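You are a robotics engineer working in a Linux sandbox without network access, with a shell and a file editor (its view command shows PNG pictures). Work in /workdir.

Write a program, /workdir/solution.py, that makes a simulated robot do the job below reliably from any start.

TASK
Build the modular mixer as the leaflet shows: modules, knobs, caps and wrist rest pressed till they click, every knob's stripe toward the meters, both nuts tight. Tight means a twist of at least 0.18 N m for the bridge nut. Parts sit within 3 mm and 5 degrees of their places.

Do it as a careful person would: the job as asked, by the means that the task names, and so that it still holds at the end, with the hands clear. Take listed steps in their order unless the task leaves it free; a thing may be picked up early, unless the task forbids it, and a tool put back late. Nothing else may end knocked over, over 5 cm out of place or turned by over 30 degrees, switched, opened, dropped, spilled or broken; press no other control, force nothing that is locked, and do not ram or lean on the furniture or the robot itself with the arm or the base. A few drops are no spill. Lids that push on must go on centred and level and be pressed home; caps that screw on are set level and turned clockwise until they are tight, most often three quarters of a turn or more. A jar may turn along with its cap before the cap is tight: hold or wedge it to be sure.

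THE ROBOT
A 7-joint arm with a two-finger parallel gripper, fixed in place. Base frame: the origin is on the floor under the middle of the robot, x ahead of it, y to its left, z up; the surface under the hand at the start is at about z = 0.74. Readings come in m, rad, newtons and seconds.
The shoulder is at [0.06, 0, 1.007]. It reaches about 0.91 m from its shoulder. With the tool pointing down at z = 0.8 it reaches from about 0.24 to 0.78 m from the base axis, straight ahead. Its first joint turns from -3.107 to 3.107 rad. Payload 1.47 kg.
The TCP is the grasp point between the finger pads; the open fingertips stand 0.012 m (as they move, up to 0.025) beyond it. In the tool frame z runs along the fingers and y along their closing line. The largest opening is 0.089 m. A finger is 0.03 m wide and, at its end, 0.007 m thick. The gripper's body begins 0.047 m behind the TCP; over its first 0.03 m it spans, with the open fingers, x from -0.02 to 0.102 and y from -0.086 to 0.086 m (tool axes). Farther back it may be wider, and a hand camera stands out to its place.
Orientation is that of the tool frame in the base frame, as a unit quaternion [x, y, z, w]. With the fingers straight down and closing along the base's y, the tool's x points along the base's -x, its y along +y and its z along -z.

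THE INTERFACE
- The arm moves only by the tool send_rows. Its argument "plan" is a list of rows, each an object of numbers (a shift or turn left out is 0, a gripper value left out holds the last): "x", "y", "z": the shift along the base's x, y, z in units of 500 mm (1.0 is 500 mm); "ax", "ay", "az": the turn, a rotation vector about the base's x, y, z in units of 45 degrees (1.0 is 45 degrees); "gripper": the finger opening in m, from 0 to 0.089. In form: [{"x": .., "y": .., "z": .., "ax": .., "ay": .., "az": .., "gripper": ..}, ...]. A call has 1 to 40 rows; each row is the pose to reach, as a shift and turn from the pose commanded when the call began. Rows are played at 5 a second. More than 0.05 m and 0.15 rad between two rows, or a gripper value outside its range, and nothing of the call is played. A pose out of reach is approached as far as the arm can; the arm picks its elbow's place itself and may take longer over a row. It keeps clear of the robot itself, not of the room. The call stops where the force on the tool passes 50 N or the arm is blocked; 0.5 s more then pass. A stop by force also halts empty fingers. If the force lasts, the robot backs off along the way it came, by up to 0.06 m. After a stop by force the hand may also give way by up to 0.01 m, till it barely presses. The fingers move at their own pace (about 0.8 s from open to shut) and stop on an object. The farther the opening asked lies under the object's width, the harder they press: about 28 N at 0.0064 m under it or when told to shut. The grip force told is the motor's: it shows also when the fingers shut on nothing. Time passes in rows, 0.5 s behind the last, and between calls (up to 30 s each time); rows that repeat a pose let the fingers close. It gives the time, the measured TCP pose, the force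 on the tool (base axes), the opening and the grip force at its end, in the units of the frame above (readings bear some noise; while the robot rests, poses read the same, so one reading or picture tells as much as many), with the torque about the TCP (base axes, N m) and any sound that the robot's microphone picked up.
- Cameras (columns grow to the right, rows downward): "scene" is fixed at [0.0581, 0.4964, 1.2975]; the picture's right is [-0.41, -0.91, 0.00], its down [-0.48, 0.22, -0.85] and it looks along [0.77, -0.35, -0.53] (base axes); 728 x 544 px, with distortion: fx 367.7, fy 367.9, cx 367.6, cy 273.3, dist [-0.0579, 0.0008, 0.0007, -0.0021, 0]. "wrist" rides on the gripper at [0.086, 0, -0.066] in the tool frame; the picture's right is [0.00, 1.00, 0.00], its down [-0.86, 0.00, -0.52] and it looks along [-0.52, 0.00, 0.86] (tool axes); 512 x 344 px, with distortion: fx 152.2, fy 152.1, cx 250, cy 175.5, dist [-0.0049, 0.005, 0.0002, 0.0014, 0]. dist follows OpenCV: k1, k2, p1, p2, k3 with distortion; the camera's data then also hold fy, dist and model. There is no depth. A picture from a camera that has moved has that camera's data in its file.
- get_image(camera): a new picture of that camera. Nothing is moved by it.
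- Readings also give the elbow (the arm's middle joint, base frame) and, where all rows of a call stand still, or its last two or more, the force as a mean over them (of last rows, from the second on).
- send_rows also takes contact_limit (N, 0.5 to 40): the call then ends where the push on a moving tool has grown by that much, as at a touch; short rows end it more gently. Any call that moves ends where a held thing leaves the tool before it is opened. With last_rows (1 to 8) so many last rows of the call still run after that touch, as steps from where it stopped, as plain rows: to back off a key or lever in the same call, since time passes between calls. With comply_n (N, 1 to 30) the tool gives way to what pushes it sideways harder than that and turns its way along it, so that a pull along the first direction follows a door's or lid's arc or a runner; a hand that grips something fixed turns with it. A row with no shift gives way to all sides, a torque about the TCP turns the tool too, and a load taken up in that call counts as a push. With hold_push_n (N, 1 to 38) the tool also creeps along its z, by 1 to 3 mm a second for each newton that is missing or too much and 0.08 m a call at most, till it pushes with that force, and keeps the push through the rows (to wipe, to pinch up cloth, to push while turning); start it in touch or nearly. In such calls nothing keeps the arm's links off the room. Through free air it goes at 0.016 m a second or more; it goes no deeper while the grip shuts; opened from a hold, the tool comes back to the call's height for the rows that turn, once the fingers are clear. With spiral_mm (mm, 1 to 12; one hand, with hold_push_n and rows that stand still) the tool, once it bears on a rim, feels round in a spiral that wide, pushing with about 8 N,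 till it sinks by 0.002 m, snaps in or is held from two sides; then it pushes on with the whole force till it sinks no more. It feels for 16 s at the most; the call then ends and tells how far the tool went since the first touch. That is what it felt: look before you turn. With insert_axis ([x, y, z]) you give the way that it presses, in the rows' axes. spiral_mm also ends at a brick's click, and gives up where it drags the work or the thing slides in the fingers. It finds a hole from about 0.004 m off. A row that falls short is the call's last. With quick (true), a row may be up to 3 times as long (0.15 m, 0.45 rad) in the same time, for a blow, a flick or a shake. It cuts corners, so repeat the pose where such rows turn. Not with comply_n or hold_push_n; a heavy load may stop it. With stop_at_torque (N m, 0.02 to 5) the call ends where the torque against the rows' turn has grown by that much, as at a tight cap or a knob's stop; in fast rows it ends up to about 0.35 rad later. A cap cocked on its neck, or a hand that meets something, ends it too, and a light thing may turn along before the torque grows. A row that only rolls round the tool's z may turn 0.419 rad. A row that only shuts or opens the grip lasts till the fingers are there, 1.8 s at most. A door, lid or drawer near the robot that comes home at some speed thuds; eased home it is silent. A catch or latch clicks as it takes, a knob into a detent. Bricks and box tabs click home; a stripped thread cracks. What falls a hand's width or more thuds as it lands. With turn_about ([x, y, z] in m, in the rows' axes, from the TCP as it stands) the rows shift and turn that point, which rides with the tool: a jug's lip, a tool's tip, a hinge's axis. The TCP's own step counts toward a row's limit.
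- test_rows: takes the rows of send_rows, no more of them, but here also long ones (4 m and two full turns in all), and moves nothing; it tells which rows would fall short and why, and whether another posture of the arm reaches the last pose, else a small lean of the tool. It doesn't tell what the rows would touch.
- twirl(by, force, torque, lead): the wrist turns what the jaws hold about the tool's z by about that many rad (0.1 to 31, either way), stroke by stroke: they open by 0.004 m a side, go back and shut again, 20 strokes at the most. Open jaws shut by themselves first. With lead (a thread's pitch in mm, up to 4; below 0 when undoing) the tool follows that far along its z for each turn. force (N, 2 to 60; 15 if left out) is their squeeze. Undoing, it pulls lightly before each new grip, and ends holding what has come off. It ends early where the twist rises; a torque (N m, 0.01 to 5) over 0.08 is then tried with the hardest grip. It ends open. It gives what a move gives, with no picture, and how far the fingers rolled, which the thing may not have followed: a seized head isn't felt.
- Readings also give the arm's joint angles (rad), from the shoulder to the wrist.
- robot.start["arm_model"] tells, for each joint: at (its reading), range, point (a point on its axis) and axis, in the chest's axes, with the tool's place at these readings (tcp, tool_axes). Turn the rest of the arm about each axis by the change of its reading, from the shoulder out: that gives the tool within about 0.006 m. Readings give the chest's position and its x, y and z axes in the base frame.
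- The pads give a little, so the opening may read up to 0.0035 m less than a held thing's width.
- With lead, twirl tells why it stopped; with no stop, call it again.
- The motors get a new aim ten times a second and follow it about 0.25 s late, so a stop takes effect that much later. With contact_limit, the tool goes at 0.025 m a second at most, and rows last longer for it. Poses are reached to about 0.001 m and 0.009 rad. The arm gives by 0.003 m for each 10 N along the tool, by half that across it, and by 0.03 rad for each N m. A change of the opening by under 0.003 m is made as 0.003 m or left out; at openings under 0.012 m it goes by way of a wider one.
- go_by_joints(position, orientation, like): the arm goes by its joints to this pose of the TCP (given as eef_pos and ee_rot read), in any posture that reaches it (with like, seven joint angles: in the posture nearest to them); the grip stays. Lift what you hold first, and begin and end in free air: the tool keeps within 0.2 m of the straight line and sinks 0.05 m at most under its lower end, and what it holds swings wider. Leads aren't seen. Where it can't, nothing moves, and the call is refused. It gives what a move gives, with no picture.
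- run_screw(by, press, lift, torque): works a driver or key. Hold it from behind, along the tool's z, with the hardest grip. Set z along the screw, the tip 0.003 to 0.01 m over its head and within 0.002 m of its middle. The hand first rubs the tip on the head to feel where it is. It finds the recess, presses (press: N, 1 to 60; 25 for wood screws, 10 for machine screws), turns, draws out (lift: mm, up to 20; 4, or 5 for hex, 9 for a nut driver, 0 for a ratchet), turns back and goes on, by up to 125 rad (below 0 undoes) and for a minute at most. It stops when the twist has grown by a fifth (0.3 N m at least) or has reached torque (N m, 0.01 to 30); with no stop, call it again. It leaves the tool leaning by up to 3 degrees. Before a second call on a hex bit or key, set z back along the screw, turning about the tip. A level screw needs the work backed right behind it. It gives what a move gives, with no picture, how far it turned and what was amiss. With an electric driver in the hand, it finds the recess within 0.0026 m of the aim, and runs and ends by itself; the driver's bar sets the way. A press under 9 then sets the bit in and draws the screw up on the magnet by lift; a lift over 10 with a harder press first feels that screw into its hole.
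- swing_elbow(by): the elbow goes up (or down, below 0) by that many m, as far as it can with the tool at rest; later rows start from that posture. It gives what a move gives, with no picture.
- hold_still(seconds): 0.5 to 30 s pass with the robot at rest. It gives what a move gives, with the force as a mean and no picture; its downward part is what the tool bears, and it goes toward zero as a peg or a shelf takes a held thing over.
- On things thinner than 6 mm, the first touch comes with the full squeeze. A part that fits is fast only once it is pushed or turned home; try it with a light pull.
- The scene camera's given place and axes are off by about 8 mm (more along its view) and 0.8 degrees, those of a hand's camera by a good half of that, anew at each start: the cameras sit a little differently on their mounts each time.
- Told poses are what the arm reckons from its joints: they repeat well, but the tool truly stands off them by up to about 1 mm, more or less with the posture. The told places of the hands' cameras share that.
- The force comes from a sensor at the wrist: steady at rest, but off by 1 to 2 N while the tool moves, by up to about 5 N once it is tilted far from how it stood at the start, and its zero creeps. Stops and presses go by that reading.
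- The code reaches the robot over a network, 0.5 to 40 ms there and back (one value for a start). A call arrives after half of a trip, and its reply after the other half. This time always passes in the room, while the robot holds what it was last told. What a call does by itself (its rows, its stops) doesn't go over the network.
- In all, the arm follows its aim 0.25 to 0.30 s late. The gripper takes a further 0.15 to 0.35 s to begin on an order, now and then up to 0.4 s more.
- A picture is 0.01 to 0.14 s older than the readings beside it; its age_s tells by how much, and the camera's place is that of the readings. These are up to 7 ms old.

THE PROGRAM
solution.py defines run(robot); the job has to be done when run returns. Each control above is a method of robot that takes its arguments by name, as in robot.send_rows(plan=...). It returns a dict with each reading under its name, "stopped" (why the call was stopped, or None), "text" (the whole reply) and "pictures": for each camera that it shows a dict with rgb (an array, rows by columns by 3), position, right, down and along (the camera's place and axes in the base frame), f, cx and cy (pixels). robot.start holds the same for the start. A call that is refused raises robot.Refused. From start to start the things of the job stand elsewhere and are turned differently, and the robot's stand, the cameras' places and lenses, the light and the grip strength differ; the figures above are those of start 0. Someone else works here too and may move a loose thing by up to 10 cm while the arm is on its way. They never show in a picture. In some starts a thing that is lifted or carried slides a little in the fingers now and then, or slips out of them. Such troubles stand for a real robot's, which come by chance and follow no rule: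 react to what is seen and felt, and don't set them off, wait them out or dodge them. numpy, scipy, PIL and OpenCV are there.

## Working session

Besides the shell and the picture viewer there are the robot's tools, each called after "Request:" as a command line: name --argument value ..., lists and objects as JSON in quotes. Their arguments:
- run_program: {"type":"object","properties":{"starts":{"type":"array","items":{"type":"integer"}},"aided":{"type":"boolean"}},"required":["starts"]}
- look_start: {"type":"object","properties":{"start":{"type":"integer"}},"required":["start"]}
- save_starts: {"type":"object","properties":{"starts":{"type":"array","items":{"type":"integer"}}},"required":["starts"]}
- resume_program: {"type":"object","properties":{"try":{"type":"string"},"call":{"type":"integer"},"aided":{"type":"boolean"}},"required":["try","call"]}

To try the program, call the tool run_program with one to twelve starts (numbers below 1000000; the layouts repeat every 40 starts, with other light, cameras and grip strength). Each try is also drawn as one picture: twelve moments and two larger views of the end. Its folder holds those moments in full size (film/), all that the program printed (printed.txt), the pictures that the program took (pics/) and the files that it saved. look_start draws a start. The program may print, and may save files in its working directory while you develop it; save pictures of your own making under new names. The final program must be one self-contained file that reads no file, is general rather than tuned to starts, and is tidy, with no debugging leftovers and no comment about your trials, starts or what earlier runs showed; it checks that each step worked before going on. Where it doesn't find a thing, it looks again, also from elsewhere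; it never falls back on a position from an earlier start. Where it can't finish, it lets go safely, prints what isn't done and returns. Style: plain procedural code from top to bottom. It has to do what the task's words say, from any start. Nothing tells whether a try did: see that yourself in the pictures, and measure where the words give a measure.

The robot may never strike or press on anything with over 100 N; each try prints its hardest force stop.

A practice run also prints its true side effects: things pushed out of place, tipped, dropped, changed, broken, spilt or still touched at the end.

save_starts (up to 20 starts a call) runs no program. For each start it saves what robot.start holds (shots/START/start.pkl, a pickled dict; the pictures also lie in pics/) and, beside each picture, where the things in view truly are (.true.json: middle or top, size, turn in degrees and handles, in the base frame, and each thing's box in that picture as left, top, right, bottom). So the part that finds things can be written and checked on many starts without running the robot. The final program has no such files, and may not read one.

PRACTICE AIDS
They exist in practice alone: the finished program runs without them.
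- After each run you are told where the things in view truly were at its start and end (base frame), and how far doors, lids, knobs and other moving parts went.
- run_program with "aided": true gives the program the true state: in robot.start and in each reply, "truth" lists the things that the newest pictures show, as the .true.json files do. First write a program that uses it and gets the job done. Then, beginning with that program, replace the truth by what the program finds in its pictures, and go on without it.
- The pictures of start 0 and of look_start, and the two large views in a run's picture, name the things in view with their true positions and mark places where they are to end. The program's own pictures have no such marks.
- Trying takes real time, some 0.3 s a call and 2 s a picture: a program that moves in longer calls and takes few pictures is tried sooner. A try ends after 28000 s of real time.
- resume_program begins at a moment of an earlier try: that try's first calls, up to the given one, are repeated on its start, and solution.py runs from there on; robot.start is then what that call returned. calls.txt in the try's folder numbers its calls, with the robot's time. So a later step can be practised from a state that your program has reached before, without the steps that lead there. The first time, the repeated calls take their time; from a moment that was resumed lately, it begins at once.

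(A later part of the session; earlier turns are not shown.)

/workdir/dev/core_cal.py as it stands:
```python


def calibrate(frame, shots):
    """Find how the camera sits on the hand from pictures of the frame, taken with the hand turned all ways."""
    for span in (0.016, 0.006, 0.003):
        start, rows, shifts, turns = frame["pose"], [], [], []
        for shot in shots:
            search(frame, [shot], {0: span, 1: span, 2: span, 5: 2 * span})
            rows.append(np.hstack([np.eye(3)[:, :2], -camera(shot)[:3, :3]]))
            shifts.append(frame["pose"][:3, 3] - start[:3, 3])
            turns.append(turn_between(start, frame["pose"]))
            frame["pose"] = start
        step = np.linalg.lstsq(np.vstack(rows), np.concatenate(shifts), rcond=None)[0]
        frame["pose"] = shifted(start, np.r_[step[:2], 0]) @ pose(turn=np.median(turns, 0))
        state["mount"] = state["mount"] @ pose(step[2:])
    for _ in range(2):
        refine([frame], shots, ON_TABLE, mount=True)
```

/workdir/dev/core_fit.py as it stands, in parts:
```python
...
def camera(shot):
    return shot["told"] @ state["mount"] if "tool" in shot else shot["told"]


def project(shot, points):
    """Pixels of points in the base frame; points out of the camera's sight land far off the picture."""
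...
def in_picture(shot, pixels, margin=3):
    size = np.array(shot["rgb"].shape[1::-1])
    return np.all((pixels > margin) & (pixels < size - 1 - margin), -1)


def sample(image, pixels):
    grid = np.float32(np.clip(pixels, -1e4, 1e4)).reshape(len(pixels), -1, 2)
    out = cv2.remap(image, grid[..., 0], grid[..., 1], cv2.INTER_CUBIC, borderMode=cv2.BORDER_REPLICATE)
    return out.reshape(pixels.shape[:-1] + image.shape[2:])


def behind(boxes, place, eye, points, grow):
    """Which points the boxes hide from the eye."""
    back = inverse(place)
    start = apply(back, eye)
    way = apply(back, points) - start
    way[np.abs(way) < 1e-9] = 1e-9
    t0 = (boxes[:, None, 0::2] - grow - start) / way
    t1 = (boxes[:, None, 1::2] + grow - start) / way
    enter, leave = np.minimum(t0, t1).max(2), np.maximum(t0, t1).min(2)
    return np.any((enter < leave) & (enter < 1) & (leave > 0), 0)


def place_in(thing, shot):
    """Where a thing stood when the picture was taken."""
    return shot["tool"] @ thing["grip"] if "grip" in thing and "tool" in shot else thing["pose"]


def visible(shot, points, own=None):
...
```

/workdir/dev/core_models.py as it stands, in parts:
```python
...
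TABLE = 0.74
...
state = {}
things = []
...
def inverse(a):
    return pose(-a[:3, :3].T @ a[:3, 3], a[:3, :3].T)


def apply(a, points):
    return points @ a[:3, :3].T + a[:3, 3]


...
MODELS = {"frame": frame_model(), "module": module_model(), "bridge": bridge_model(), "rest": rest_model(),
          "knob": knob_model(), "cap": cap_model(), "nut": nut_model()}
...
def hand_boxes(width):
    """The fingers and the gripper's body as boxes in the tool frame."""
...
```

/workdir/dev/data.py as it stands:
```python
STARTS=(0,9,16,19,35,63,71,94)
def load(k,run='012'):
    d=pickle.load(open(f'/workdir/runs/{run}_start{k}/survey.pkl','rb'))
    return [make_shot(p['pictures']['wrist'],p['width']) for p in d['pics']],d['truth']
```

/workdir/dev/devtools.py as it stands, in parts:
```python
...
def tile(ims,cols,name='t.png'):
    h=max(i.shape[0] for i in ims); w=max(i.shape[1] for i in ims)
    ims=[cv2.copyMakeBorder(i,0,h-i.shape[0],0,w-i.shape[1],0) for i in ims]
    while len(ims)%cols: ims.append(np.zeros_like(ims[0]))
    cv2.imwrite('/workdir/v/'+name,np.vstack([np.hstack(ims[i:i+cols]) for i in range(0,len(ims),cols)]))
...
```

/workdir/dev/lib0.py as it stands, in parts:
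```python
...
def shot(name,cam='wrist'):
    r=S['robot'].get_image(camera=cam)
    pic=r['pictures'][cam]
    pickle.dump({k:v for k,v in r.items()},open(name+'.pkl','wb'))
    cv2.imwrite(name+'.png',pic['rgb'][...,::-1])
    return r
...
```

```bash
cd /workdir; cat dev/load.py dev/data.py dev/devtools.py dev/s1.py dev/c2.py dev/lg.sh dev/mont.py
```

```text
import pickle,sys,glob,time
exec(''.join(open('/workdir/dev/'+f).read() for f in FILES))
STARTS=(0,9,16,19,35,63,71,94)
def load(k,run='012'):
    d=pickle.load(open(f'/workdir/runs/{run}_start{k}/survey.pkl','rb'))
    return [make_shot(p['pictures']['wrist'],p['width']) for p in d['pics']],d['truth']
import pickle,glob,sys,time
def overlay(shot,ths,scale=3,crop=None):
    im=cv2.resize((255*(np.clip(shot['rgb'],0,255)/255)**0.7).astype(np.uint8)[...,::-1],None,fx=scale,fy=scale,interpolation=cv2.INTER_CUBIC).copy()
    allu=[]
    for t in ths:
        if t.get('pose') is None: continue
        P,_=edge_points(t,shot)
        if not len(P): continue
        u=(project(shot,P)+0.5)*scale-0.5; allu.append(u)
        for a in u: cv2.circle(im,(int(a[0]*16),int(a[1]*16)),14,(0,255,0) if 'grip' not in t else (255,0,255),-1,cv2.LINE_AA,4)
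    if crop and allu:
        u=np.vstack(allu); c=(u.min(0)+u.max(0))/2
        im=cv2.getRectSubPix(im,crop,(float(c[0]),float(c[1])))
    return im
def tile(ims,cols,name='t.png'):
    h=max(i.shape[0] for i in ims); w=max(i.shape[1] for i in ims)
    ims=[cv2.copyMakeBorder(i,0,h-i.shape[0],0,w-i.shape[1],0) for i in ims]
    while len(ims)%cols: ims.append(np.zeros_like(ims[0]))
    cv2.imwrite('/workdir/v/'+name,np.vstack([np.hstack(ims[i:i+cols]) for i in range(0,len(ims),cols)]))
def desc(T):
    e=Rotation.from_matrix(T[:3,:3]).as_euler('ZYX',degrees=True)
    return '(%.1f %.1f %.1f | %.1f %.1f %.1f)'%(*(T[:3,3]*1000),*e)
np.set_printoptions(precision=4,suppress=True,linewidth=200)
def edge_report(pairs,radius=1.2,minn=15):
    # pairs: (thing, shot); solves each straight edge's offset in the part's frame
    G={}
    for t,s in pairs:
        P,gain,st=edge_profiles(t,s,4)
        if not len(P): continue
        off,w=edge_shifts(st,radius); T=place_in(t,s); Pl=apply(inverse(T),P); gl=gain@T[:3,:3]
        E=MODELS[t['kind']]['edges']
        for p,g,o,ww in zip(Pl,gl,off,w):
            dd=np.linalg.norm(E[:,:3]-p,axis=1); i=dd.argmin()
            if dd[i]>1e-6:
                c=MODELS[t['kind']]['cones']; c=c[np.argmin(np.hypot(c[:,0]-p[0],c[:,1]-p[1]))]
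                r=np.r_[p[:2]-c[:2],0]; r/=np.linalg.norm(r)
                G.setdefault(('cone',round(c[0]*1e3),round(c[1]*1e3),'hi' if p[2]>(c[2]+c[4])/2 else 'lo'),[]).append(([g[0],g[1],g@r],o,ww)); continue
            d=E[i,3:6]; k=np.abs(d).argmax()
            if t['kind'] in('knob','nut') and abs(p[:2]@d[:2])<1e-6:
                r=np.r_[p[:2],0]; rr=np.linalg.norm(r)
                G.setdefault(('ring r,z',round(rr*1e3,1),round(p[2]*1e3,1)),[]).append(([g@r/rr,g[2]],o,ww)); continue
            if abs(d[k])<0.999: continue
            ax=[j for j in range(3) if j!=k]
            G.setdefault(('xyz'[ax[0]]+'xyz'[ax[1]],round(p[ax[0]]*1e3,1),round(p[ax[1]]*1e3,1)),[]).append((g[ax],o,ww))
    for k in sorted(G,key=str):
        if len(G[k])<minn: continue
        A=np.array([a for a,_,_ in G[k]])*1e-3; b=np.array([a for _,a,_ in G[k]]); w=np.array([a for _,_,a in G[k]]); x=np.zeros(A.shape[1])
        for it in range(8):
            W=w/(1+((b-A@x)/0.6)**2); x=np.linalg.solve(A.T@(A*W[:,None])+0.5*np.eye(len(x)),A.T@(W*b))
        print(*k,'n',len(b),'w %.2f'%w.mean(),'off',np.round(x,2),'mad %.2f -> %.2f'%(np.median(np.abs(b)),np.median(np.abs(b-A@x))))
def run(robot):
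    import pickle
    state.update(robot=robot,bias=np.zeros(3),heard='',mount=np.eye(4)); take_reading(robot.start); state['aim']=state['tool']
    pics=[]; truth={}
    a0=heading(state['tool'][:3,3])
    def view(T):
        play(sweep(state['aim'],T)[1:]+[T])
        r=robot.get_image(camera='wrist'); pics.append({'pictures':r['pictures'],'width':state['width'],'eef':state['reply']['eef_pos'],'q':state['reply']['joint angles']})
        tr=r.get('truth') or []
        for t in (tr['things'] if isinstance(tr,dict) else tr): truth[(t['name'],*t['centre'])]=t
    unwind(outward(a0,0.45,1.0,0.3))
    tr=robot.start['truth']; f=[t for t in (tr['things'] if isinstance(tr,dict) else tr) if 'frame' in t['name']][0]
    base=(0.8 if f['centre'][1]>0.3 else 0.0)+(a0%0.42)-0.21
    for az in (0.84,0.42,0,-0.42,-0.84): view(outward(base+az,0.55,0.96,0.6))
    for az in (-0.42,0,0.42): view(outward(base+az,0.38,0.96,0.35))
    for spin in (-2.2,-0.75,0.75,2.2):
        c=np.r_[f['centre'][:2],0.9]; T=tool_at(c,-UP,spin); view(shifted(T,-0.045*T[:3,0]))
    pickle.dump({'pics':pics,'truth':list(truth.values())},open('survey.pkl','wb'))
FILES=['core_models.py','core_fit.py','core_cal.py','devtools.py','data.py']
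exec(open('/workdir/dev/load.py').read())
M=pickle.load(open('/workdir/dev/mounts.pkl','rb'))
ims=[]
for k in (9,63,19):
    shots,tr=load(k); state['mount']=M[k]; things[:]=[]
    for z in (0.014,0.038):
        xs,ys=np.meshgrid(np.arange(0.95,0.2,-0.0015),np.arange(0.72,-0.62,-0.0015),indexing='ij')
        P=np.stack([xs,ys,np.full_like(xs,TABLE+z)],-1)
        acc=0;ws=0
        for s in shots[:8]:
            u=project(s,P); v=visible(s,P[::6,::6].reshape(-1,3)).reshape(P[::6,::6].shape[:2])
            v=cv2.resize(cv2.erode(np.uint8(v),np.ones((3,3))),xs.shape[::-1],interpolation=cv2.INTER_NEAREST)
            d=camera(s)[:3,3]-P; w=v*(d[...,2]/np.linalg.norm(d,axis=2))**12
            acc=acc+sample(s['rgb'],u)*w[...,None]; ws=ws+w
        ims.append(np.uint8(np.clip(acc/np.maximum(ws,1e-9)[...,None],0,255))[...,::-1].copy())
tile(ims,2)
sed -e "s/'stops so far: [0-9]*, the hardest at [0-9]* N'//; s/the force on the tool changed by as much as was asked.*/TOUCH/; s/'mean force: [^']*'//; s/the commanded pose is now the measured one//; s/send_rows//" /workdir/runs/$1*/log.txt | cut -c1-${2:-200} | grep -v " look "
import cv2,numpy as np,sys
# mont.py out cols scale [crop x0,y0,x1,y1] files...
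out=sys.argv[1]; cols=int(sys.argv[2]); sc=float(sys.argv[3]); a=sys.argv[4:]
crop=None
if ',' in a[0]: crop=list(map(int,a[0].split(','))); a=a[1:]
ims=[]
for f in a:
    im=cv2.imread(f)
    if crop: im=im[crop[1]:crop[3],crop[0]:crop[2]]
    im=cv2.resize(im,None,fx=sc,fy=sc,interpolation=cv2.INTER_CUBIC)
    im=(255*(im/255.)**0.75).astype(np.uint8)
    cv2.putText(im,f.split('/')[-1][:-4],(5,15),0,0.5,(0,255,255),1)
    ims.append(im)
h=max(i.shape[0] for i in ims); w=max(i.shape[1] for i in ims)
ims=[cv2.copyMakeBorder(i,0,h-i.shape[0],0,w-i.shape[1],0) for i in ims]
while len(ims)%cols: ims.append(np.zeros_like(ims[0]))
cv2.imwrite(out,np.vstack([np.hstack(ims[i:i+cols]) for i in range(0,len(ims),cols)]))
```

View /workdir/start0/pics/000_scene.png

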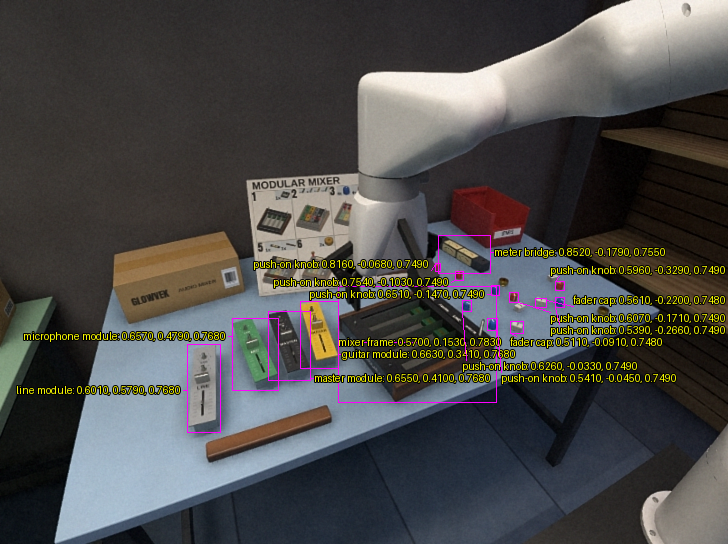

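```bash
cd /workdir; python3 dev/c2.py; cat dev/c1.py dev/c3.py dev/c4.py; python3 - <<'E'
import json,glob
d=json.load(open(sorted(glob.glob('shots/6/pics/*scene.true.json'))[0]))
print(json.dumps(d)[:1500])
E
```

```text
FILES=['core_models.py','core_fit.py','core_cal.py','devtools.py','data.py']
exec(open('/workdir/dev/load.py').read())
rng=np.random.default_rng(0); M={}
for k in STARTS:
    shots,tr=load(k); f=[t for t in tr if 'frame' in t['name']][0]
    for rep in range(2):
        state['mount']=np.eye(4); t0=time.time()
        fr={'kind':'frame','pose':flat(*(np.array(f['centre'][:2])+rng.uniform(-.005,.005,2)),np.radians(f['yaw']+rng.uniform(-1,1)))}; things[:]=[fr]
        calibrate(fr,shots[8:])
        a=desc(state['mount'])
        m4=fr['match']
        refine([fr],shots,ON_TABLE,mount=True)
        print(k,a,desc(state['mount']),desc(inverse(flat(*f['centre'][:2],np.radians(f['yaw'])))@fr['pose']),'%.2f %.2f %.1fs'%(m4,fr['match'],time.time()-t0))
    M[k]=state['mount']
pickle.dump(M,open('/workdir/dev/mounts.pkl','wb'))
FILES=['core_models.py','core_fit.py','devtools.py']
exec(open('/workdir/dev/load.py').read())
state['mount']=pose((-0.0001,-0.0008,-0.0053),(0.002,0.0055,0.0035))
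ims=[]
for run,n,p in (('010','n1a',(0.571,-0.165,0.75)),('010','bra',(0.571,-0.165,0.75)),('010','brb',(0.571,-0.165,0.75)),('010','n1b',(0.571,-0.165,0.80)),('010','n1t2',(0.584,-0.088,0.825)),('010','n1f',(0.584,-0.088,0.825)),('009','c0a',(0.571,-0.165,0.75)),('009','k0a',(0.571,-0.165,0.75)),('009','k2a',(0.571,-0.165,0.75)),('009','c1a',(0.305,0,0.75)),('009','c0a',(0.625,-0.23,0.75)),('010','ref',(0.37,-0.1,0.8))):
    d=pickle.load(open(f'/workdir/runs/{run}_start6/{n}.pkl','rb')); s=make_shot(d['pictures']['wrist'],d['width'])
    u=project(s,np.array([p]))[0]
    im=cv2.getRectSubPix(d['pictures']['wrist']['rgb'],(56,56),tuple(map(float,u)))
    ims.append(cv2.resize((255*(im/255.)**0.7).astype(np.uint8),None,fx=7,fy=7,interpolation=cv2.INTER_CUBIC)[...,::-1].copy())
tile(ims,4)
FILES=['core_models.py','core_fit.py','devtools.py']
exec(open('/workdir/dev/load.py').read())
state['mount']=pose((-0.0001,-0.0008,-0.0053),(0.002,0.0055,0.0035))
def L(run,n):
    d=pickle.load(open(f'/workdir/runs/{run}_start6/{n}.pkl','rb')); return make_shot(d['pictures']['wrist'],d['width'])
ims=[]
t={'kind':'rest','pose':flat(0.356,0.442,np.radians(-80.3))}; things[:]=[t]
s=L('010','rea'); print(fit_lying(t,[s],0.003,0.03),desc(t['pose'])); ims.append(overlay(s,[t],4,(600,1000)))
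t['grip']=inverse(pose((0.3551-.0009,0.4433,0.7692+.0005),s['tool'][:3,:3]))@t['pose']
for n in ('reb','rec','red'):
    s=L('010',n); g=t['grip'].copy(); refine([t],[s],(0.002,0.002,0.002,0.02,0.03,0.03)); print(desc(t['grip']),t['match'])
ims.append(overlay(s,[t],4,(600,1000)))
del t['grip']; t['pose']=flat(0.3705,0,-np.pi/2,0.793); s=L('010','ref'); refine([t],[s],(0.002,0.002,0.002,0.02,0.03,0.03)); print(desc(t['pose']),t['match']); ims.append(overlay(s,[t],4,(600,1000)))
t={'kind':'nut','pose':flat(0.571,-0.165,0)}; things[:]=[t]; prs=[]
for run,n in (('010','n1a'),('010','bra'),('010','brb'),('009','c0a'),('009','k0a'),('009','k0b'),('009','k2c'),('009','k2f')):
    s=L(run,n); print(n,fit_lying(t,[s],0.003,0),desc(t['pose'])); prs.append((dict(t),s))
    if n in('n1a','bra','k0a'): ims.append(overlay(s,[t],10,(600,500)))
things[:]=[]
tile(ims,3)
{"time_s": 0.0, "things": [{"name": "mixer frame", "centre": [0.478, 0.0, 0.783], "size": [0.236, 0.249, 0.085], "yaw": -90.0, "tilt": 0, "foot_top_z": [0.74, 0.825], "box": [398, 196, 543, 301]}, {"name": "meter bridge", "centre": [0.653, -0.315, 0.755], "size": [0.208, 0.036, 0.03], "yaw": -177.0, "tilt": 0, "foot_top_z": [0.74, 0.77], "box": [457, 171, 521, 205]}, {"name": "microphone module", "centre": [0.565, 0.341, 0.768], "size": [0.043, 0.19, 0.057], "yaw": -95.0, "tilt": 0, "foot_top_z": [0.74, 0.797], "box": [303, 260, 367, 324]}, {"name": "guitar module", "centre": [0.472, 0.183, 0.761], "size": [0.043, 0.19, 0.057], "yaw": -98.0, "tilt": 87, "foot_top_z": [0.738, 0.784], "box": [388, 252, 454, 316]}, {"name": "line module", "centre": [0.511, 0.452, 0.761], "size": [0.043, 0.19, 0.057], "yaw": -101.0, "tilt": 87, "foot_top_z": [0.738, 0.784], "box": [280, 294, 332, 378]}, {"name": "master module", "centre": [0.505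, 0.26, 0.768], "size": [0.043, 0.19, 0.057], "yaw": -90.0, "tilt": 0, "foot_top_z": [0.74, 0.797], "box": [345, 259, 420, 321]}, {"name": "push-on knob", "centre": [0.479, -0.229, 0.749], "size": [0.019, 0.019, 0.018], "yaw": 91.0, "tilt": 0, "foot_top_z": [0.74, 0.758], "box": [516, 216, 524, 225]}, {"name": "push-on knob", "centre": [0.451, -0.356, 0.749], "size": [0.019, 0.019, 0.018], "yaw": -68.0, "tilt": 0, "foot_top_z": [0.74, 0.758], "box": [548, 205, 556, 214]}, {"name": "push-on knob", "centre": [0.67, -0.097, 0.749], "size": [0.019, 0.019, 0.01
```

View /workdir/v/t.png

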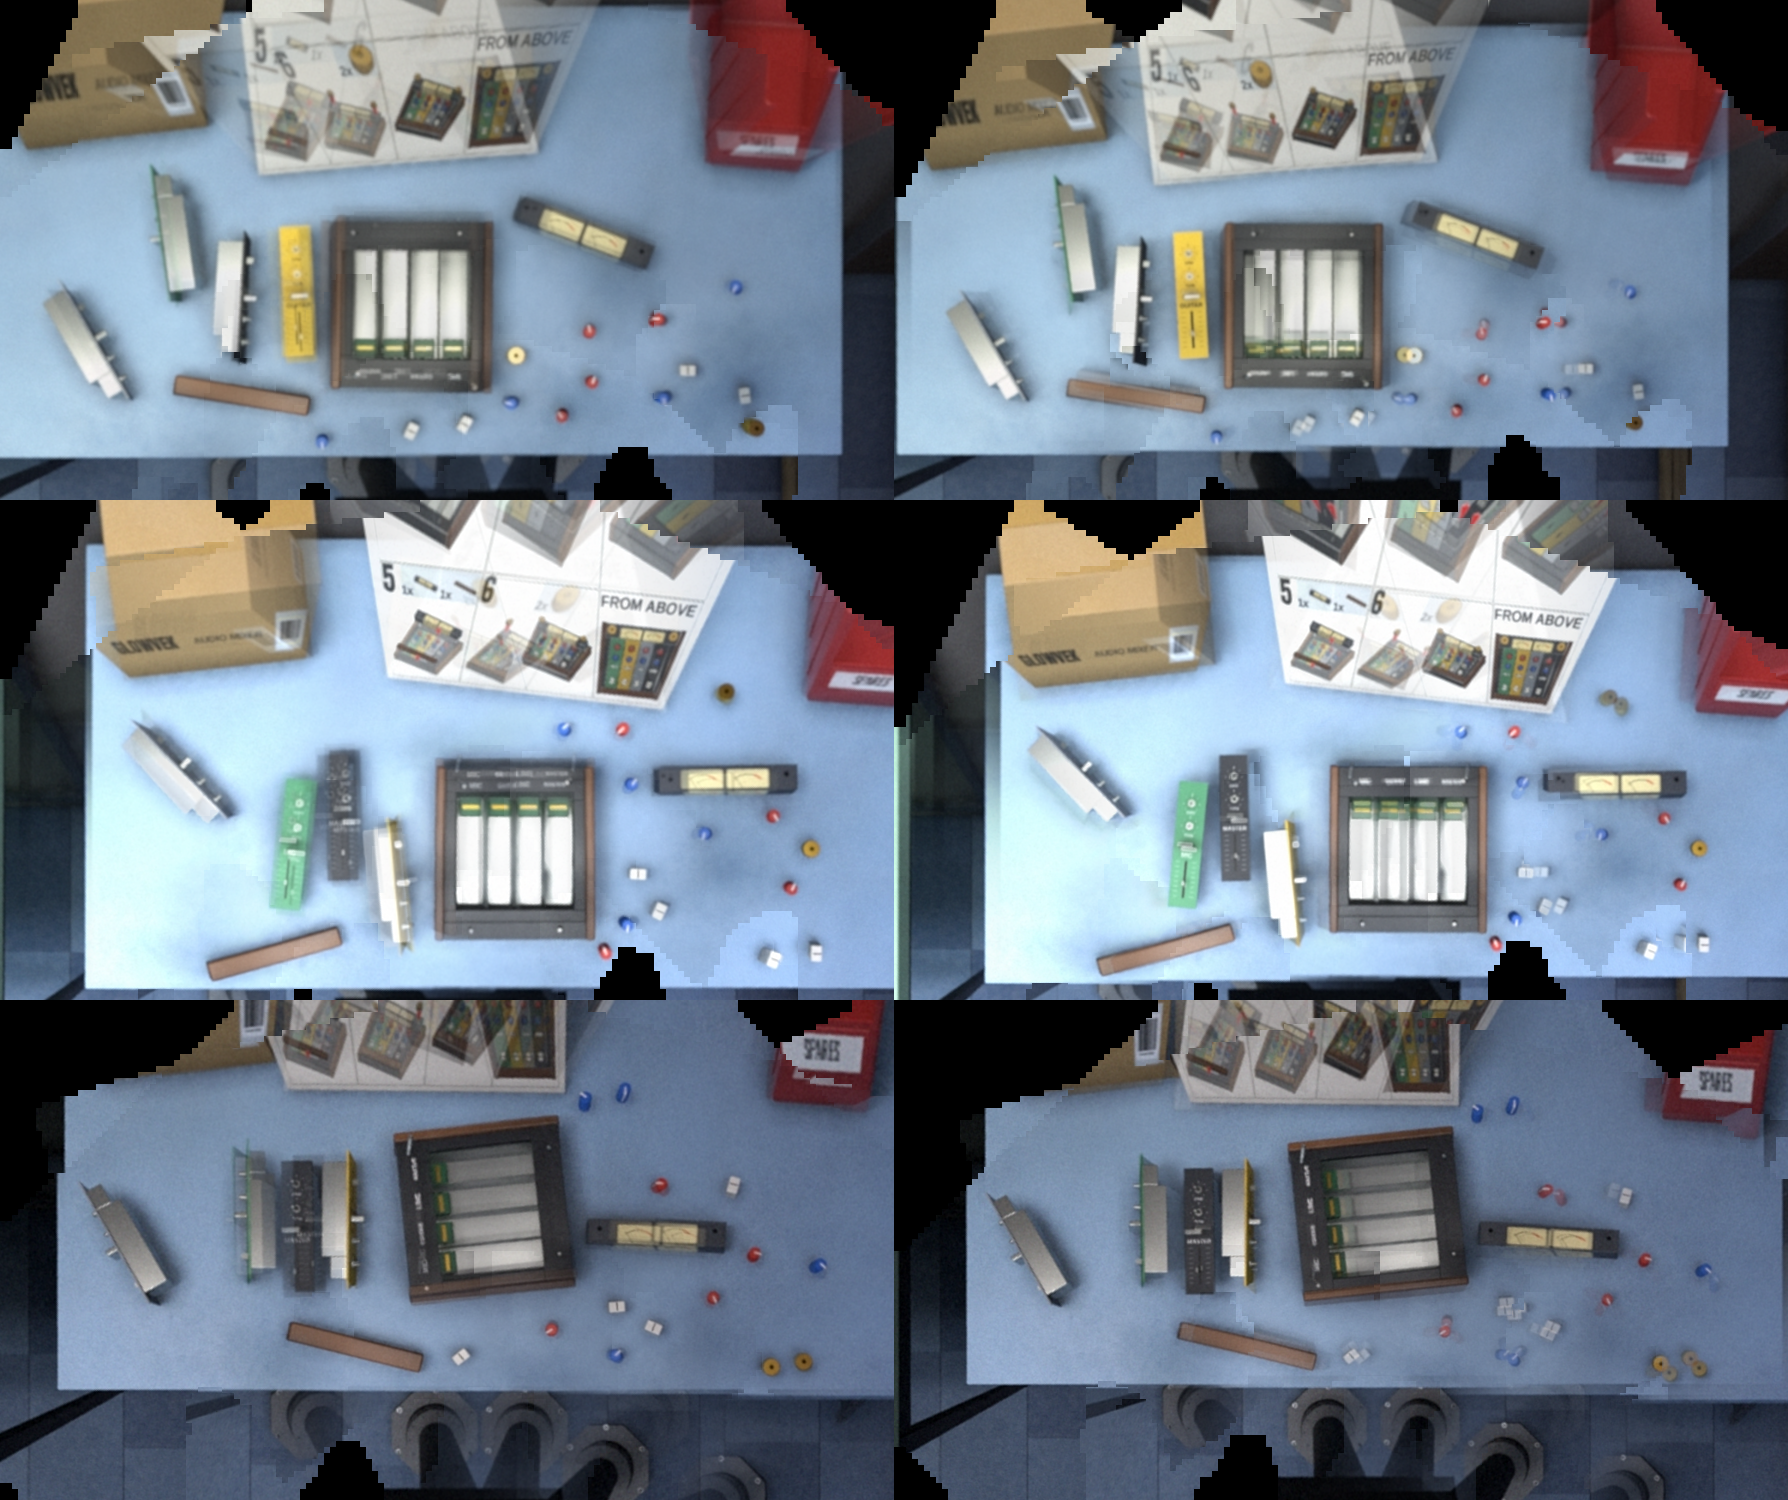

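```bash
cd /workdir; cat > dev/core_find.py <<'E'


# ---------------------------------------------------------------- views from above

CELL = 0.002
CORNER = np.array([-0.2, -1.0])
GRID = (650, 1000)


def cell_of(points):
    index = np.clip(np.rint((points[..., :2] - CORNER) / CELL).astype(int), 0, np.array(GRID) - 1)
    return index[..., 0], index[..., 1]


def cells_at(height, window=np.s_[:, :]):
    x, y = np.meshgrid(*[CORNER[i] + CELL * np.arange(GRID[i])[window[i]] for i in (0, 1)], indexing="ij")
    return np.stack([x, y, np.full(x.shape, TABLE + height)], -1)


def blur(image, sigma):
    return cv2.GaussianBlur(np.float32(image), (0, 0), sigma)


def oddness(tint, shade=0.3):
    """How far a tint is from the table's own; over 1 means that something else is there."""
    level = tint.mean(-1)
    return np.sqrt(np.sum((tint - level[..., None]) ** 2, -1) / 0.085 ** 2 + (level / shade) ** 2)


def table_colour(shots):
    points = cells_at(0)[::8, ::8].reshape(-1, 3)
    points = points[np.abs(np.hypot(*points[:, :2].T) - 0.55) < 0.2]
    colours = np.vstack([sample(s["rgb"], project(s, points[visible(s, points)])) for s in shots])
    colours = np.log(np.maximum(colours, 0) + 8)[::len(colours) // 1500 + 1]
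    return colours[np.argmax(np.sum(oddness(colours[:, None] - colours, 0.5) < 0.7, 1) * np.exp(colours.mean(1)))]


def tint_of(shot):
    """The picture as the logarithm of its colours over the table's colour in the same light."""
    if "tint" not in shot:
        colour = np.log(blur(shot["rgb"], 0.6) + 8)
        small = cv2.resize(colour, None, fx=0.25, fy=0.25, interpolation=cv2.INTER_AREA)
        smooth = cv2.morphologyEx(small, cv2.MORPH_GRADIENT, np.ones((3, 3))).max(2) < 0.13
        field = state["table"]
        for shade in (0.55, 0.4, 0.3, 0.3, 0.3, 0.3):
            bare = ((oddness(small - field, shade) < 1) & smooth)[..., None]
            sums = np.concatenate([small * bare, bare], 2)
            sums = blur(sums, 2.5) + 0.05 * blur(sums, 10) + 1e-4 * np.r_[state["table"], 1]
            field = sums[..., :3] / sums[..., 3:]
        shot["tint"] = np.float32(colour - cv2.resize(field, colour.shape[1::-1]))
    return shot["tint"]
E
cat > dev/f1.py <<'E'
FILES=['core_models.py','core_fit.py','core_cal.py','core_find.py','devtools.py','data.py']
exec(open('/workdir/dev/load.py').read())
M=pickle.load(open('/workdir/dev/mounts.pkl','rb'))
ims=[]
for k in (0,63,19,35,71,94):
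    shots,tr=load(k); state['mount']=M[k]; things[:]=[]
    state['table']=table_colour(shots[:8]); print(k,np.exp(state['table'])-8)
    for s in (shots[1],shots[6]):
        t=tint_of(s)
        ims.append(np.uint8(np.clip(np.exp(t)*np.array([110,135,165]),0,255))[...,::-1].copy())
        ims.append(cv2.cvtColor(np.uint8(np.clip(oddness(t)*100,0,255)),cv2.COLOR_GRAY2BGR))
tile(ims,4)
E
python3 dev/f1.py
```

```text
0 [115.9885 134.2575 158.2225]
63 [182.2441 219.4136 255.    ]
19 [125.0047 145.6095 179.4478]
35 [125.2307 154.3032 189.5068]
71 [132.6557 166.6586 207.3727]
94 [146.3384 178.7236 222.6916]
```

View /workdir/v/t.png

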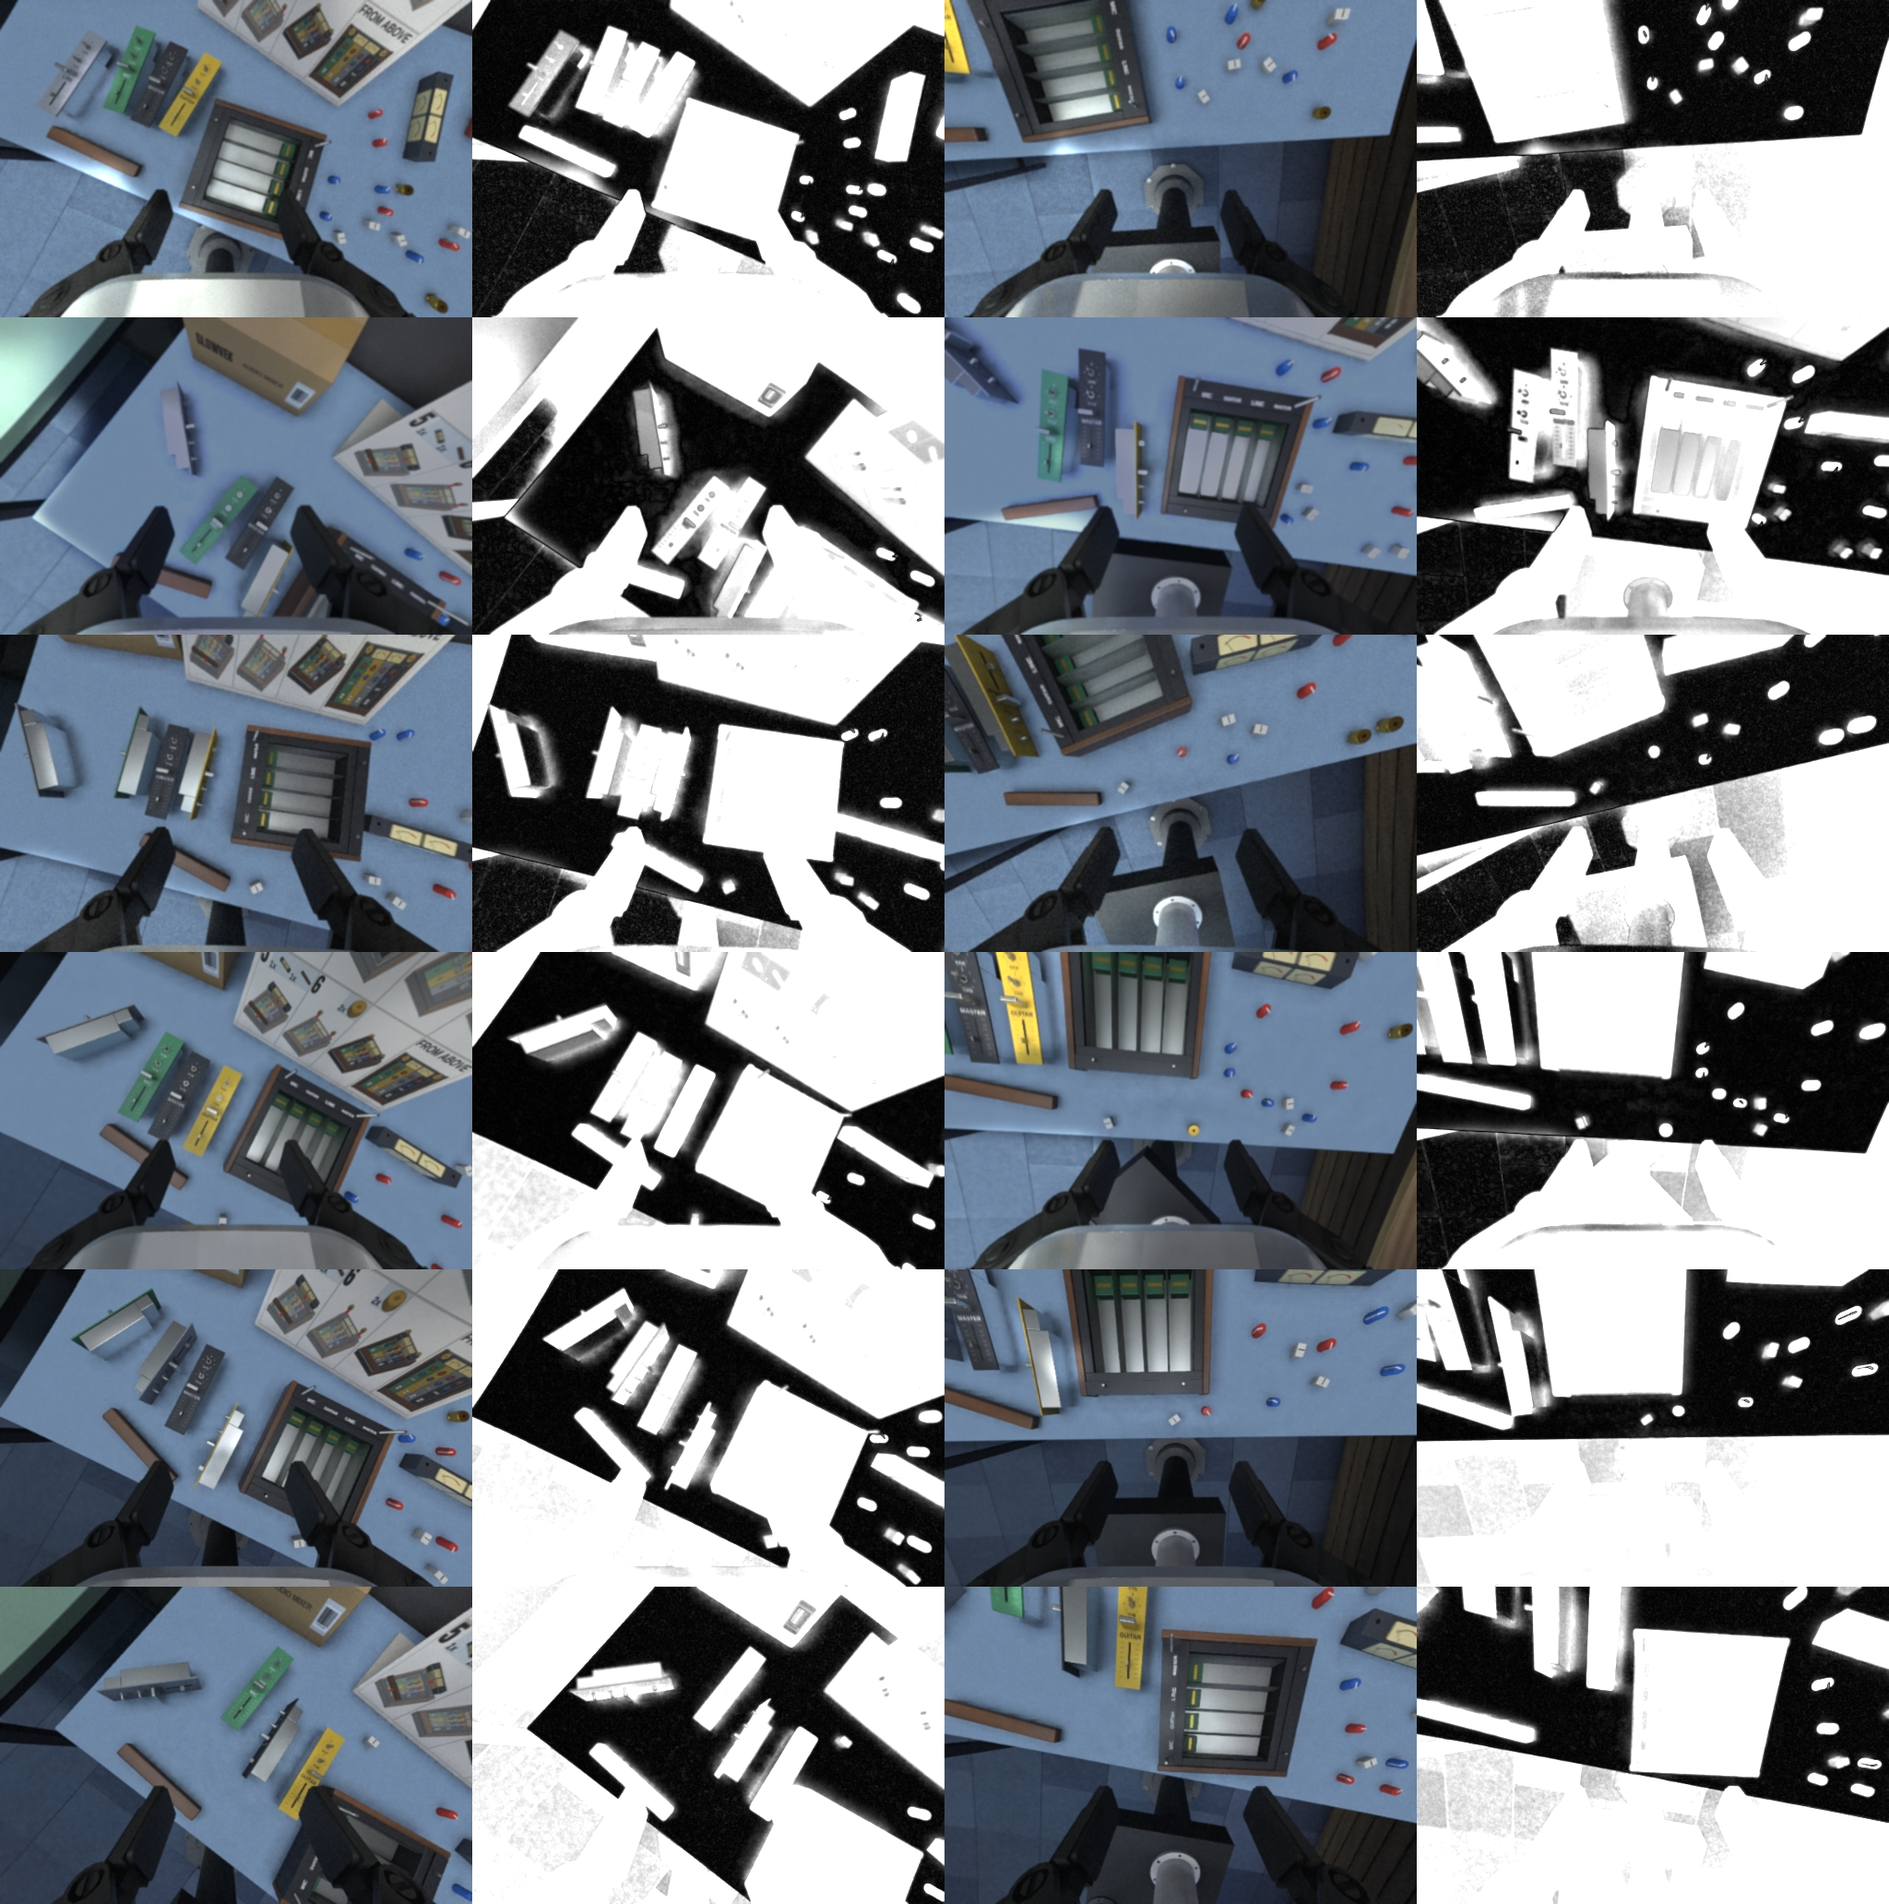

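```bash
cd /workdir; cat > dev/f2.py <<'E'
FILES=['core_models.py','core_fit.py','core_cal.py','core_find.py','devtools.py','data.py']
exec(open('/workdir/dev/load.py').read())
M=pickle.load(open('/workdir/dev/mounts.pkl','rb'))
for k in STARTS:
    shots,tr=load(k); state['mount']=M[k]; things[:]=[]
    state['table']=table_colour(shots[:8])
    P=cells_at(0)[::5,::5].reshape(-1,3)
    if k==35: continue
    tab=P[(P[:,0]>0.29)&(P[:,0]<0.9)&(np.abs(P[:,1])<0.58)]; flo=P[(P[:,0]<0.2)&(P[:,0]>0.0)&(np.abs(P[:,1])>0.2)]
    out=[]
    for Q in (tab,flo):
        c=np.log(np.vstack([sample(s['rgb'],project(s,Q[visible(s,Q)])) for s in shots[:8] if visible(s,Q).any()]).clip(0)+8)-state['table']
        c=c[oddness(c,100)<1.3]; out.append(np.percentile(c.mean(1),[2,10,50,90,99]))
    print(k,*out)
E
python3 dev/f2.py; cat shots/0/pics/*wrist.json; python3 -c "
import pickle;d=pickle.load(open('/workdir/shots/0/start.pkl','rb'));print(d.keys());print(d['text'][:1500])"
```

```text
0 [-1.5416 -0.8588 -0.1639  0.0481  0.207 ] [-1.5341 -1.1804 -0.6392 -0.4497 -0.3841]
9 [-1.1825 -0.413  -0.122   0.0594  0.1924] [-1.5194 -1.0572 -0.5669 -0.4507 -0.3836]
16 [-0.8659 -0.3978 -0.1102  0.14    0.2363] [-1.5359 -1.109  -0.5243 -0.4362 -0.3889]
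19 [-1.3568 -0.7467 -0.1608  0.0814  0.2062] [-1.4572 -1.1721 -0.7237 -0.4685 -0.3629]
63 [-0.8853 -0.4125 -0.0708  0.0483  0.083 ] [-1.6109 -1.0071 -0.4864 -0.3972 -0.3304]
71 [-1.2871 -0.8177 -0.2153 -0.0458  0.085 ] [-1.5354 -1.2656 -0.8587 -0.6408 -0.5898]
94 [-1.158  -0.5303 -0.1292  0.0196  0.0908] [-1.3882 -0.9816 -0.6976 -0.59   -0.5208]
{"position": [0.3599, 0.2921, 1.06], "right": [0.0005, 1.0, -0.0001], "down": [0.8559, -0.0004, 0.5172], "along": [0.5172, -0.0004, -0.8559], "f": 152.2, "cx": 250.0, "cy": 175.5, "fy": 152.1, "dist": [-0.0049, 0.005, 0.0002, 0.0014, 0], "model": "radial", "age_s": 0.09}dict_keys(['stopped', 'text', 'time_s', 'eef_pos', 'ee_rot', 'wrist_force', 'ft_torque', 'width', 'finger_force', 'joint angles', 'elbow', 'chest position', 'chest axes', 'pictures', 'arm_model'])
time_s: 0.0
eef_pos: [0.4469, 0.2918, 0.9942]
ee_rot: [-0.001, 1.0, 0.0, 0.0]
wrist_force: [0.0, 0.0, 0.0]
ft_torque: [0.0, 0.0, 0.0]
width: 0.0888
finger_force: 0.1
joint angles: [0.564, 0.033, 0.084, 1.923, -0.003, 1.185, -2.494]
elbow: [0.1103, 0.037, 1.298]
chest position: [-0.0001, 0.0, 1.0069]
chest axes: [[1.0, -0.0002, 0.0], [0.0002, 1.0, 0.0], [0.0, 0.0, 1.0]]
```

```bash
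cd /workdir; python3 - <<'E'
import re
s=open('dev/core_fit.py').read()
old=s[s.index('def behind('):s.index('def place_in(')]
new='''def crossing(boxes, start, way, grow):
    """Where the lines start + t * way enter and leave each box."""
    way = np.where(np.abs(way) < 1e-9, 1e-9, way)
    t0 = (boxes[:, None, 0::2] - grow - start) / way
    t1 = (boxes[:, None, 1::2] + grow - start) / way
    return np.minimum(t0, t1).max(2), np.maximum(t0, t1).min(2)


def behind(boxes, place, eye, points, grow):
    """Which points the boxes hide from the eye."""
    back = inverse(place)
    start = apply(back, eye)
    way = apply(back, points) - start
    hidden = np.ones(len(points), bool)
    for some in (np.column_stack([boxes[:, 0::2].min(0), boxes[:, 1::2].max(0)]).reshape(1, 6), boxes):
        enter, leave = crossing(some, start, way[hidden], grow)
        hidden[hidden] = np.any((enter < leave) & (enter < 1) & (leave > 0), 0)
    return hidden


'''
open('dev/core_fit.py','w').write(s.replace(old,new))
s=open('dev/core_find.py').read()
s=s[:s.index('def tint_of')]+'''def tint_of(shot):
    """The picture as the logarithm of its colours over the table's colour in the same light."""
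    if "tint" not in shot:
        colour = np.log(blur(shot["rgb"], 0.6) + 8)
        small = cv2.resize(colour, None, fx=0.25, fy=0.25, interpolation=cv2.INTER_AREA)
        patches = ndimage.label(cv2.morphologyEx(small, cv2.MORPH_GRADIENT, np.ones((3, 3))).max(2) < 0.13)[0]
        field = state["table"]
        seeds = np.bincount(patches.ravel(), (oddness(small - field, 0.33) < 1).ravel())
        smooth = (patches > 0) & (seeds > 0.1 * np.bincount(patches.ravel()) + 2)[patches]
        for shade in (0.5, 0.4, 0.3, 0.3, 0.3, 0.3):
            bare = ((oddness(small - field, shade) < 1) & smooth)[..., None]
            sums = np.concatenate([small * bare, bare], 2)
            sums = blur(sums, 2.5) + 0.05 * blur(sums, 10) + 1e-4 * np.r_[state["table"], 1]
            field = sums[..., :3] / sums[..., 3:]
        shot["tint"] = np.float32(colour - cv2.resize(field, colour.shape[1::-1]))
    return shot["tint"]


def known():
    return [t for t in things if t.get("pose") is not None]


def unexplained(shot):
    """Which pixels show neither the hand nor a part whose place is known."""
    rows, columns = shot["rgb"].shape[:2]
    pixels = np.stack(np.meshgrid(np.arange(0.5, columns, 2), np.arange(0.5, rows, 2)), -1)
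    rays = cv2.undistortPoints(pixels.reshape(-1, 1, 2), shot["k"], shot["dist"])[:, 0]
    eye, far = camera(shot)[:3, 3], apply(camera(shot), np.c_[rays, np.ones(len(rays))])
    hidden = behind(hand_boxes(shot["width"]), shot["tool"], eye, far, 0.003)
    for thing in known():
        hidden |= behind(MODELS[thing["kind"]]["boxes"], place_in(thing, shot), eye, far, 0.002)
    return cv2.resize(np.float32(~hidden).reshape(pixels.shape[:2]), (columns, rows))


def around(point, radius):
    low, high = cell_of(point[:2] - radius), cell_of(point[:2] + radius)
    return np.s_[low[0]:high[0] + 1, low[1]:high[1] + 1]


def top_view(shots, height):
    """The tint from straight above at this height, without the known parts; where it is seen; its least oddness."""
    total, least = np.zeros(GRID + (4,), np.float32), np.full(GRID, np.inf, np.float32)
    for shot in shots:
        eye = camera(shot)[:3, 3]
        window = around(eye, 1.9 * (eye[2] - TABLE))
        cells = cells_at(height, window)
        pixels = project(shot, cells)
        steep = (eye[2] - TABLE - height) / np.linalg.norm(cells - eye, axis=2)
        seen = in_picture(shot, pixels) & (sample(unexplained(shot), pixels) > 0.9) & (steep > 0.45)
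        tint = sample(tint_of(shot), pixels)
        total[window] += np.dstack([tint, np.ones(seen.shape)]) * (seen * steep ** 12)[..., None]
        least[window] = np.minimum(least[window], np.where(seen, oddness(tint), np.inf))
    return total[..., :3] / np.maximum(total[..., 3:], 1e-12), total[..., 3] > 0, least


def disc(radius):
    return cv2.getStructuringElement(cv2.MORPH_ELLIPSE, (2 * int(round(radius / CELL)) + 1,) * 2)


def opened(mask, radius):
    return cv2.morphologyEx(np.uint8(mask), cv2.MORPH_OPEN, disc(radius)) > 0


def grown(mask, radius):
    return cv2.dilate(np.uint8(mask), disc(radius)) > 0


def map_table(shots):
    """The table's outline, and where tall things that aren't parts stand on it."""
    tint, seen, least = top_view(shots, 0)
    bare = opened(seen & (oddness(tint) < 1), 0.008)
    patches = ndimage.label(grown(bare, 0.03))[0]
    bare &= patches == np.bincount(patches[bare]).argmax()
    hull = cv2.convexHull(np.argwhere(bare)[:, ::-1].astype(np.int32))
    state["top"] = cv2.fillConvexPoly(np.zeros(GRID, np.uint8), hull, 1) > 0
    coloured = (oddness(tint, np.inf) > 2) & (tint.max(2) > -0.8) & (np.linalg.norm(cells_at(0)[..., :2], axis=2) > 0.6)
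    state["tall"] = grown(opened(seen & (least > 1) & (state["top"] | coloured), 0.022), 0.008)
'''
open('dev/core_find.py','w').write(s)
E
cat > dev/f3.py <<'E'
FILES=['core_models.py','core_fit.py','core_cal.py','core_find.py','devtools.py','data.py']
exec(open('/workdir/dev/load.py').read())
M=pickle.load(open('/workdir/dev/mounts.pkl','rb'))
ims=[]
def show(t): return np.uint8(np.clip(np.exp(t)*np.array([110,135,165]),0,255))[...,::-1].copy()
for k in STARTS:
    shots,tr=load(k); state['mount']=M[k]; things[:]=[]
    t0=time.time()
    state['table']=table_colour(shots[:8]); map_table(shots); tint,seen,least=top_view(shots,0.012); print(k,time.time()-t0)
    im=show(tint); im[~seen]=0
    for m,c in ((state['top'],(0,255,0)),(state['tall'],(0,0,255))):
        cv2.drawContours(im,cv2.findContours(np.uint8(m),cv2.RETR_LIST,cv2.CHAIN_APPROX_NONE)[0],-1,c,1)
    ims.append(im[::-1,::-1][:500,20:900].copy() if k!=35 else im[::-1,::-1][80:650,:880].copy())
    for t in tr:
        if 'knob' in t['name'] or 'cap' in t['name']:
            c=blur(tint,1.5)[cell_of(np.array(t['centre']))]; print('%s(%.2f %.2f %.2f)'%(t['name'][-3:],c[0]-c[2],c[1]-(c[0]+c[2])/2,c.mean()),end=' ')
    print()
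tile(ims,2)
E
python3 dev/f3.py
```

```text
0 2.30709171295166
nob(1.18 -0.38 -0.44) nob(1.01 -0.31 -0.30) nob(1.08 -0.36 -0.39) nob(0.96 -0.30 -0.33) nob(-0.43 -0.07 -0.28) nob(-0.28 -0.08 -0.16) nob(-0.26 -0.08 -0.10) nob(-0.23 -0.07 -0.14) cap(0.34 0.00 0.18) cap(0.33 0.00 0.17) 
9 2.3021297454833984
nob(0.77 -0.23 -0.16) nob(0.81 -0.24 -0.18) nob(0.71 -0.22 -0.19) nob(0.82 -0.25 -0.20) nob(-0.33 -0.08 -0.21) nob(-0.31 -0.07 -0.20) nob(-0.22 -0.07 -0.09) nob(-0.31 -0.08 -0.14) cap(0.31 0.00 0.13) cap(0.31 0.00 0.17) 
16 2.327092170715332
nob(0.95 -0.29 -0.26) nob(0.93 -0.26 -0.26) nob(0.91 -0.28 -0.23) nob(1.01 -0.30 -0.27) nob(-0.29 -0.07 -0.11) nob(-0.41 -0.07 -0.25) nob(-0.26 -0.07 -0.17) nob(-0.27 -0.09 -0.17) cap(0.35 0.00 0.15) cap(0.36 0.01 0.19) 
19 2.335139751434326
nob(1.08 -0.33 -0.34) nob(1.08 -0.33 -0.32) nob(0.94 -0.28 -0.24) nob(0.87 -0.27 -0.19) nob(-0.37 -0.09 -0.22) nob(-0.71 -0.04 -0.43) nob(-0.29 -0.07 -0.15) nob(-0.58 -0.05 -0.33) cap(0.38 0.01 0.28) cap(0.35 0.00 0.20) 
35 2.2055957317352295
nob(0.82 -0.25 -0.19) nob(1.16 -0.38 -0.41) nob(0.99 -0.31 -0.29) nob(-0.24 -0.08 -0.10) nob(-0.52 -0.06 -0.29) nob(-0.34 -0.08 -0.19) nob(-0.32 -0.07 -0.15) cap(0.34 0.00 0.20) cap(0.36 -0.00 0.25) cap(0.30 0.00 0.16) nob(1.05 -0.35 -0.40) 
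63 2.3782122135162354
nob(0.87 -0.28 -0.27) nob(0.75 -0.21 -0.16) nob(0.77 -0.22 -0.15) nob(0.85 -0.26 -0.25) nob(-0.30 -0.08 -0.19) nob(-0.46 -0.06 -0.30) nob(-0.36 -0.07 -0.29) nob(-0.32 -0.05 -0.21) cap(0.32 0.01 0.16) cap(0.37 0.01 0.15) 
71 2.249385118484497
nob(0.94 -0.28 -0.22) nob(0.88 -0.26 -0.16) nob(0.95 -0.29 -0.24) nob(1.04 -0.31 -0.29) nob(-0.28 -0.08 -0.14) nob(-0.45 -0.06 -0.23) nob(-0.34 -0.07 -0.14) nob(-0.40 -0.07 -0.21) cap(0.35 0.00 0.16) cap(0.33 0.00 0.23) 
94 2.165926218032837
nob(0.84 -0.25 -0.20) nob(0.93 -0.29 -0.27) nob(0.85 -0.24 -0.24) nob(0.89 -0.27 -0.32) nob(-0.34 -0.07 -0.17) nob(-0.42 -0.07 -0.20) nob(-0.27 -0.08 -0.12) nob(-0.38 -0.06 -0.15) cap(0.38 -0.00 0.19) cap(0.35 0.01 0.14) 
```

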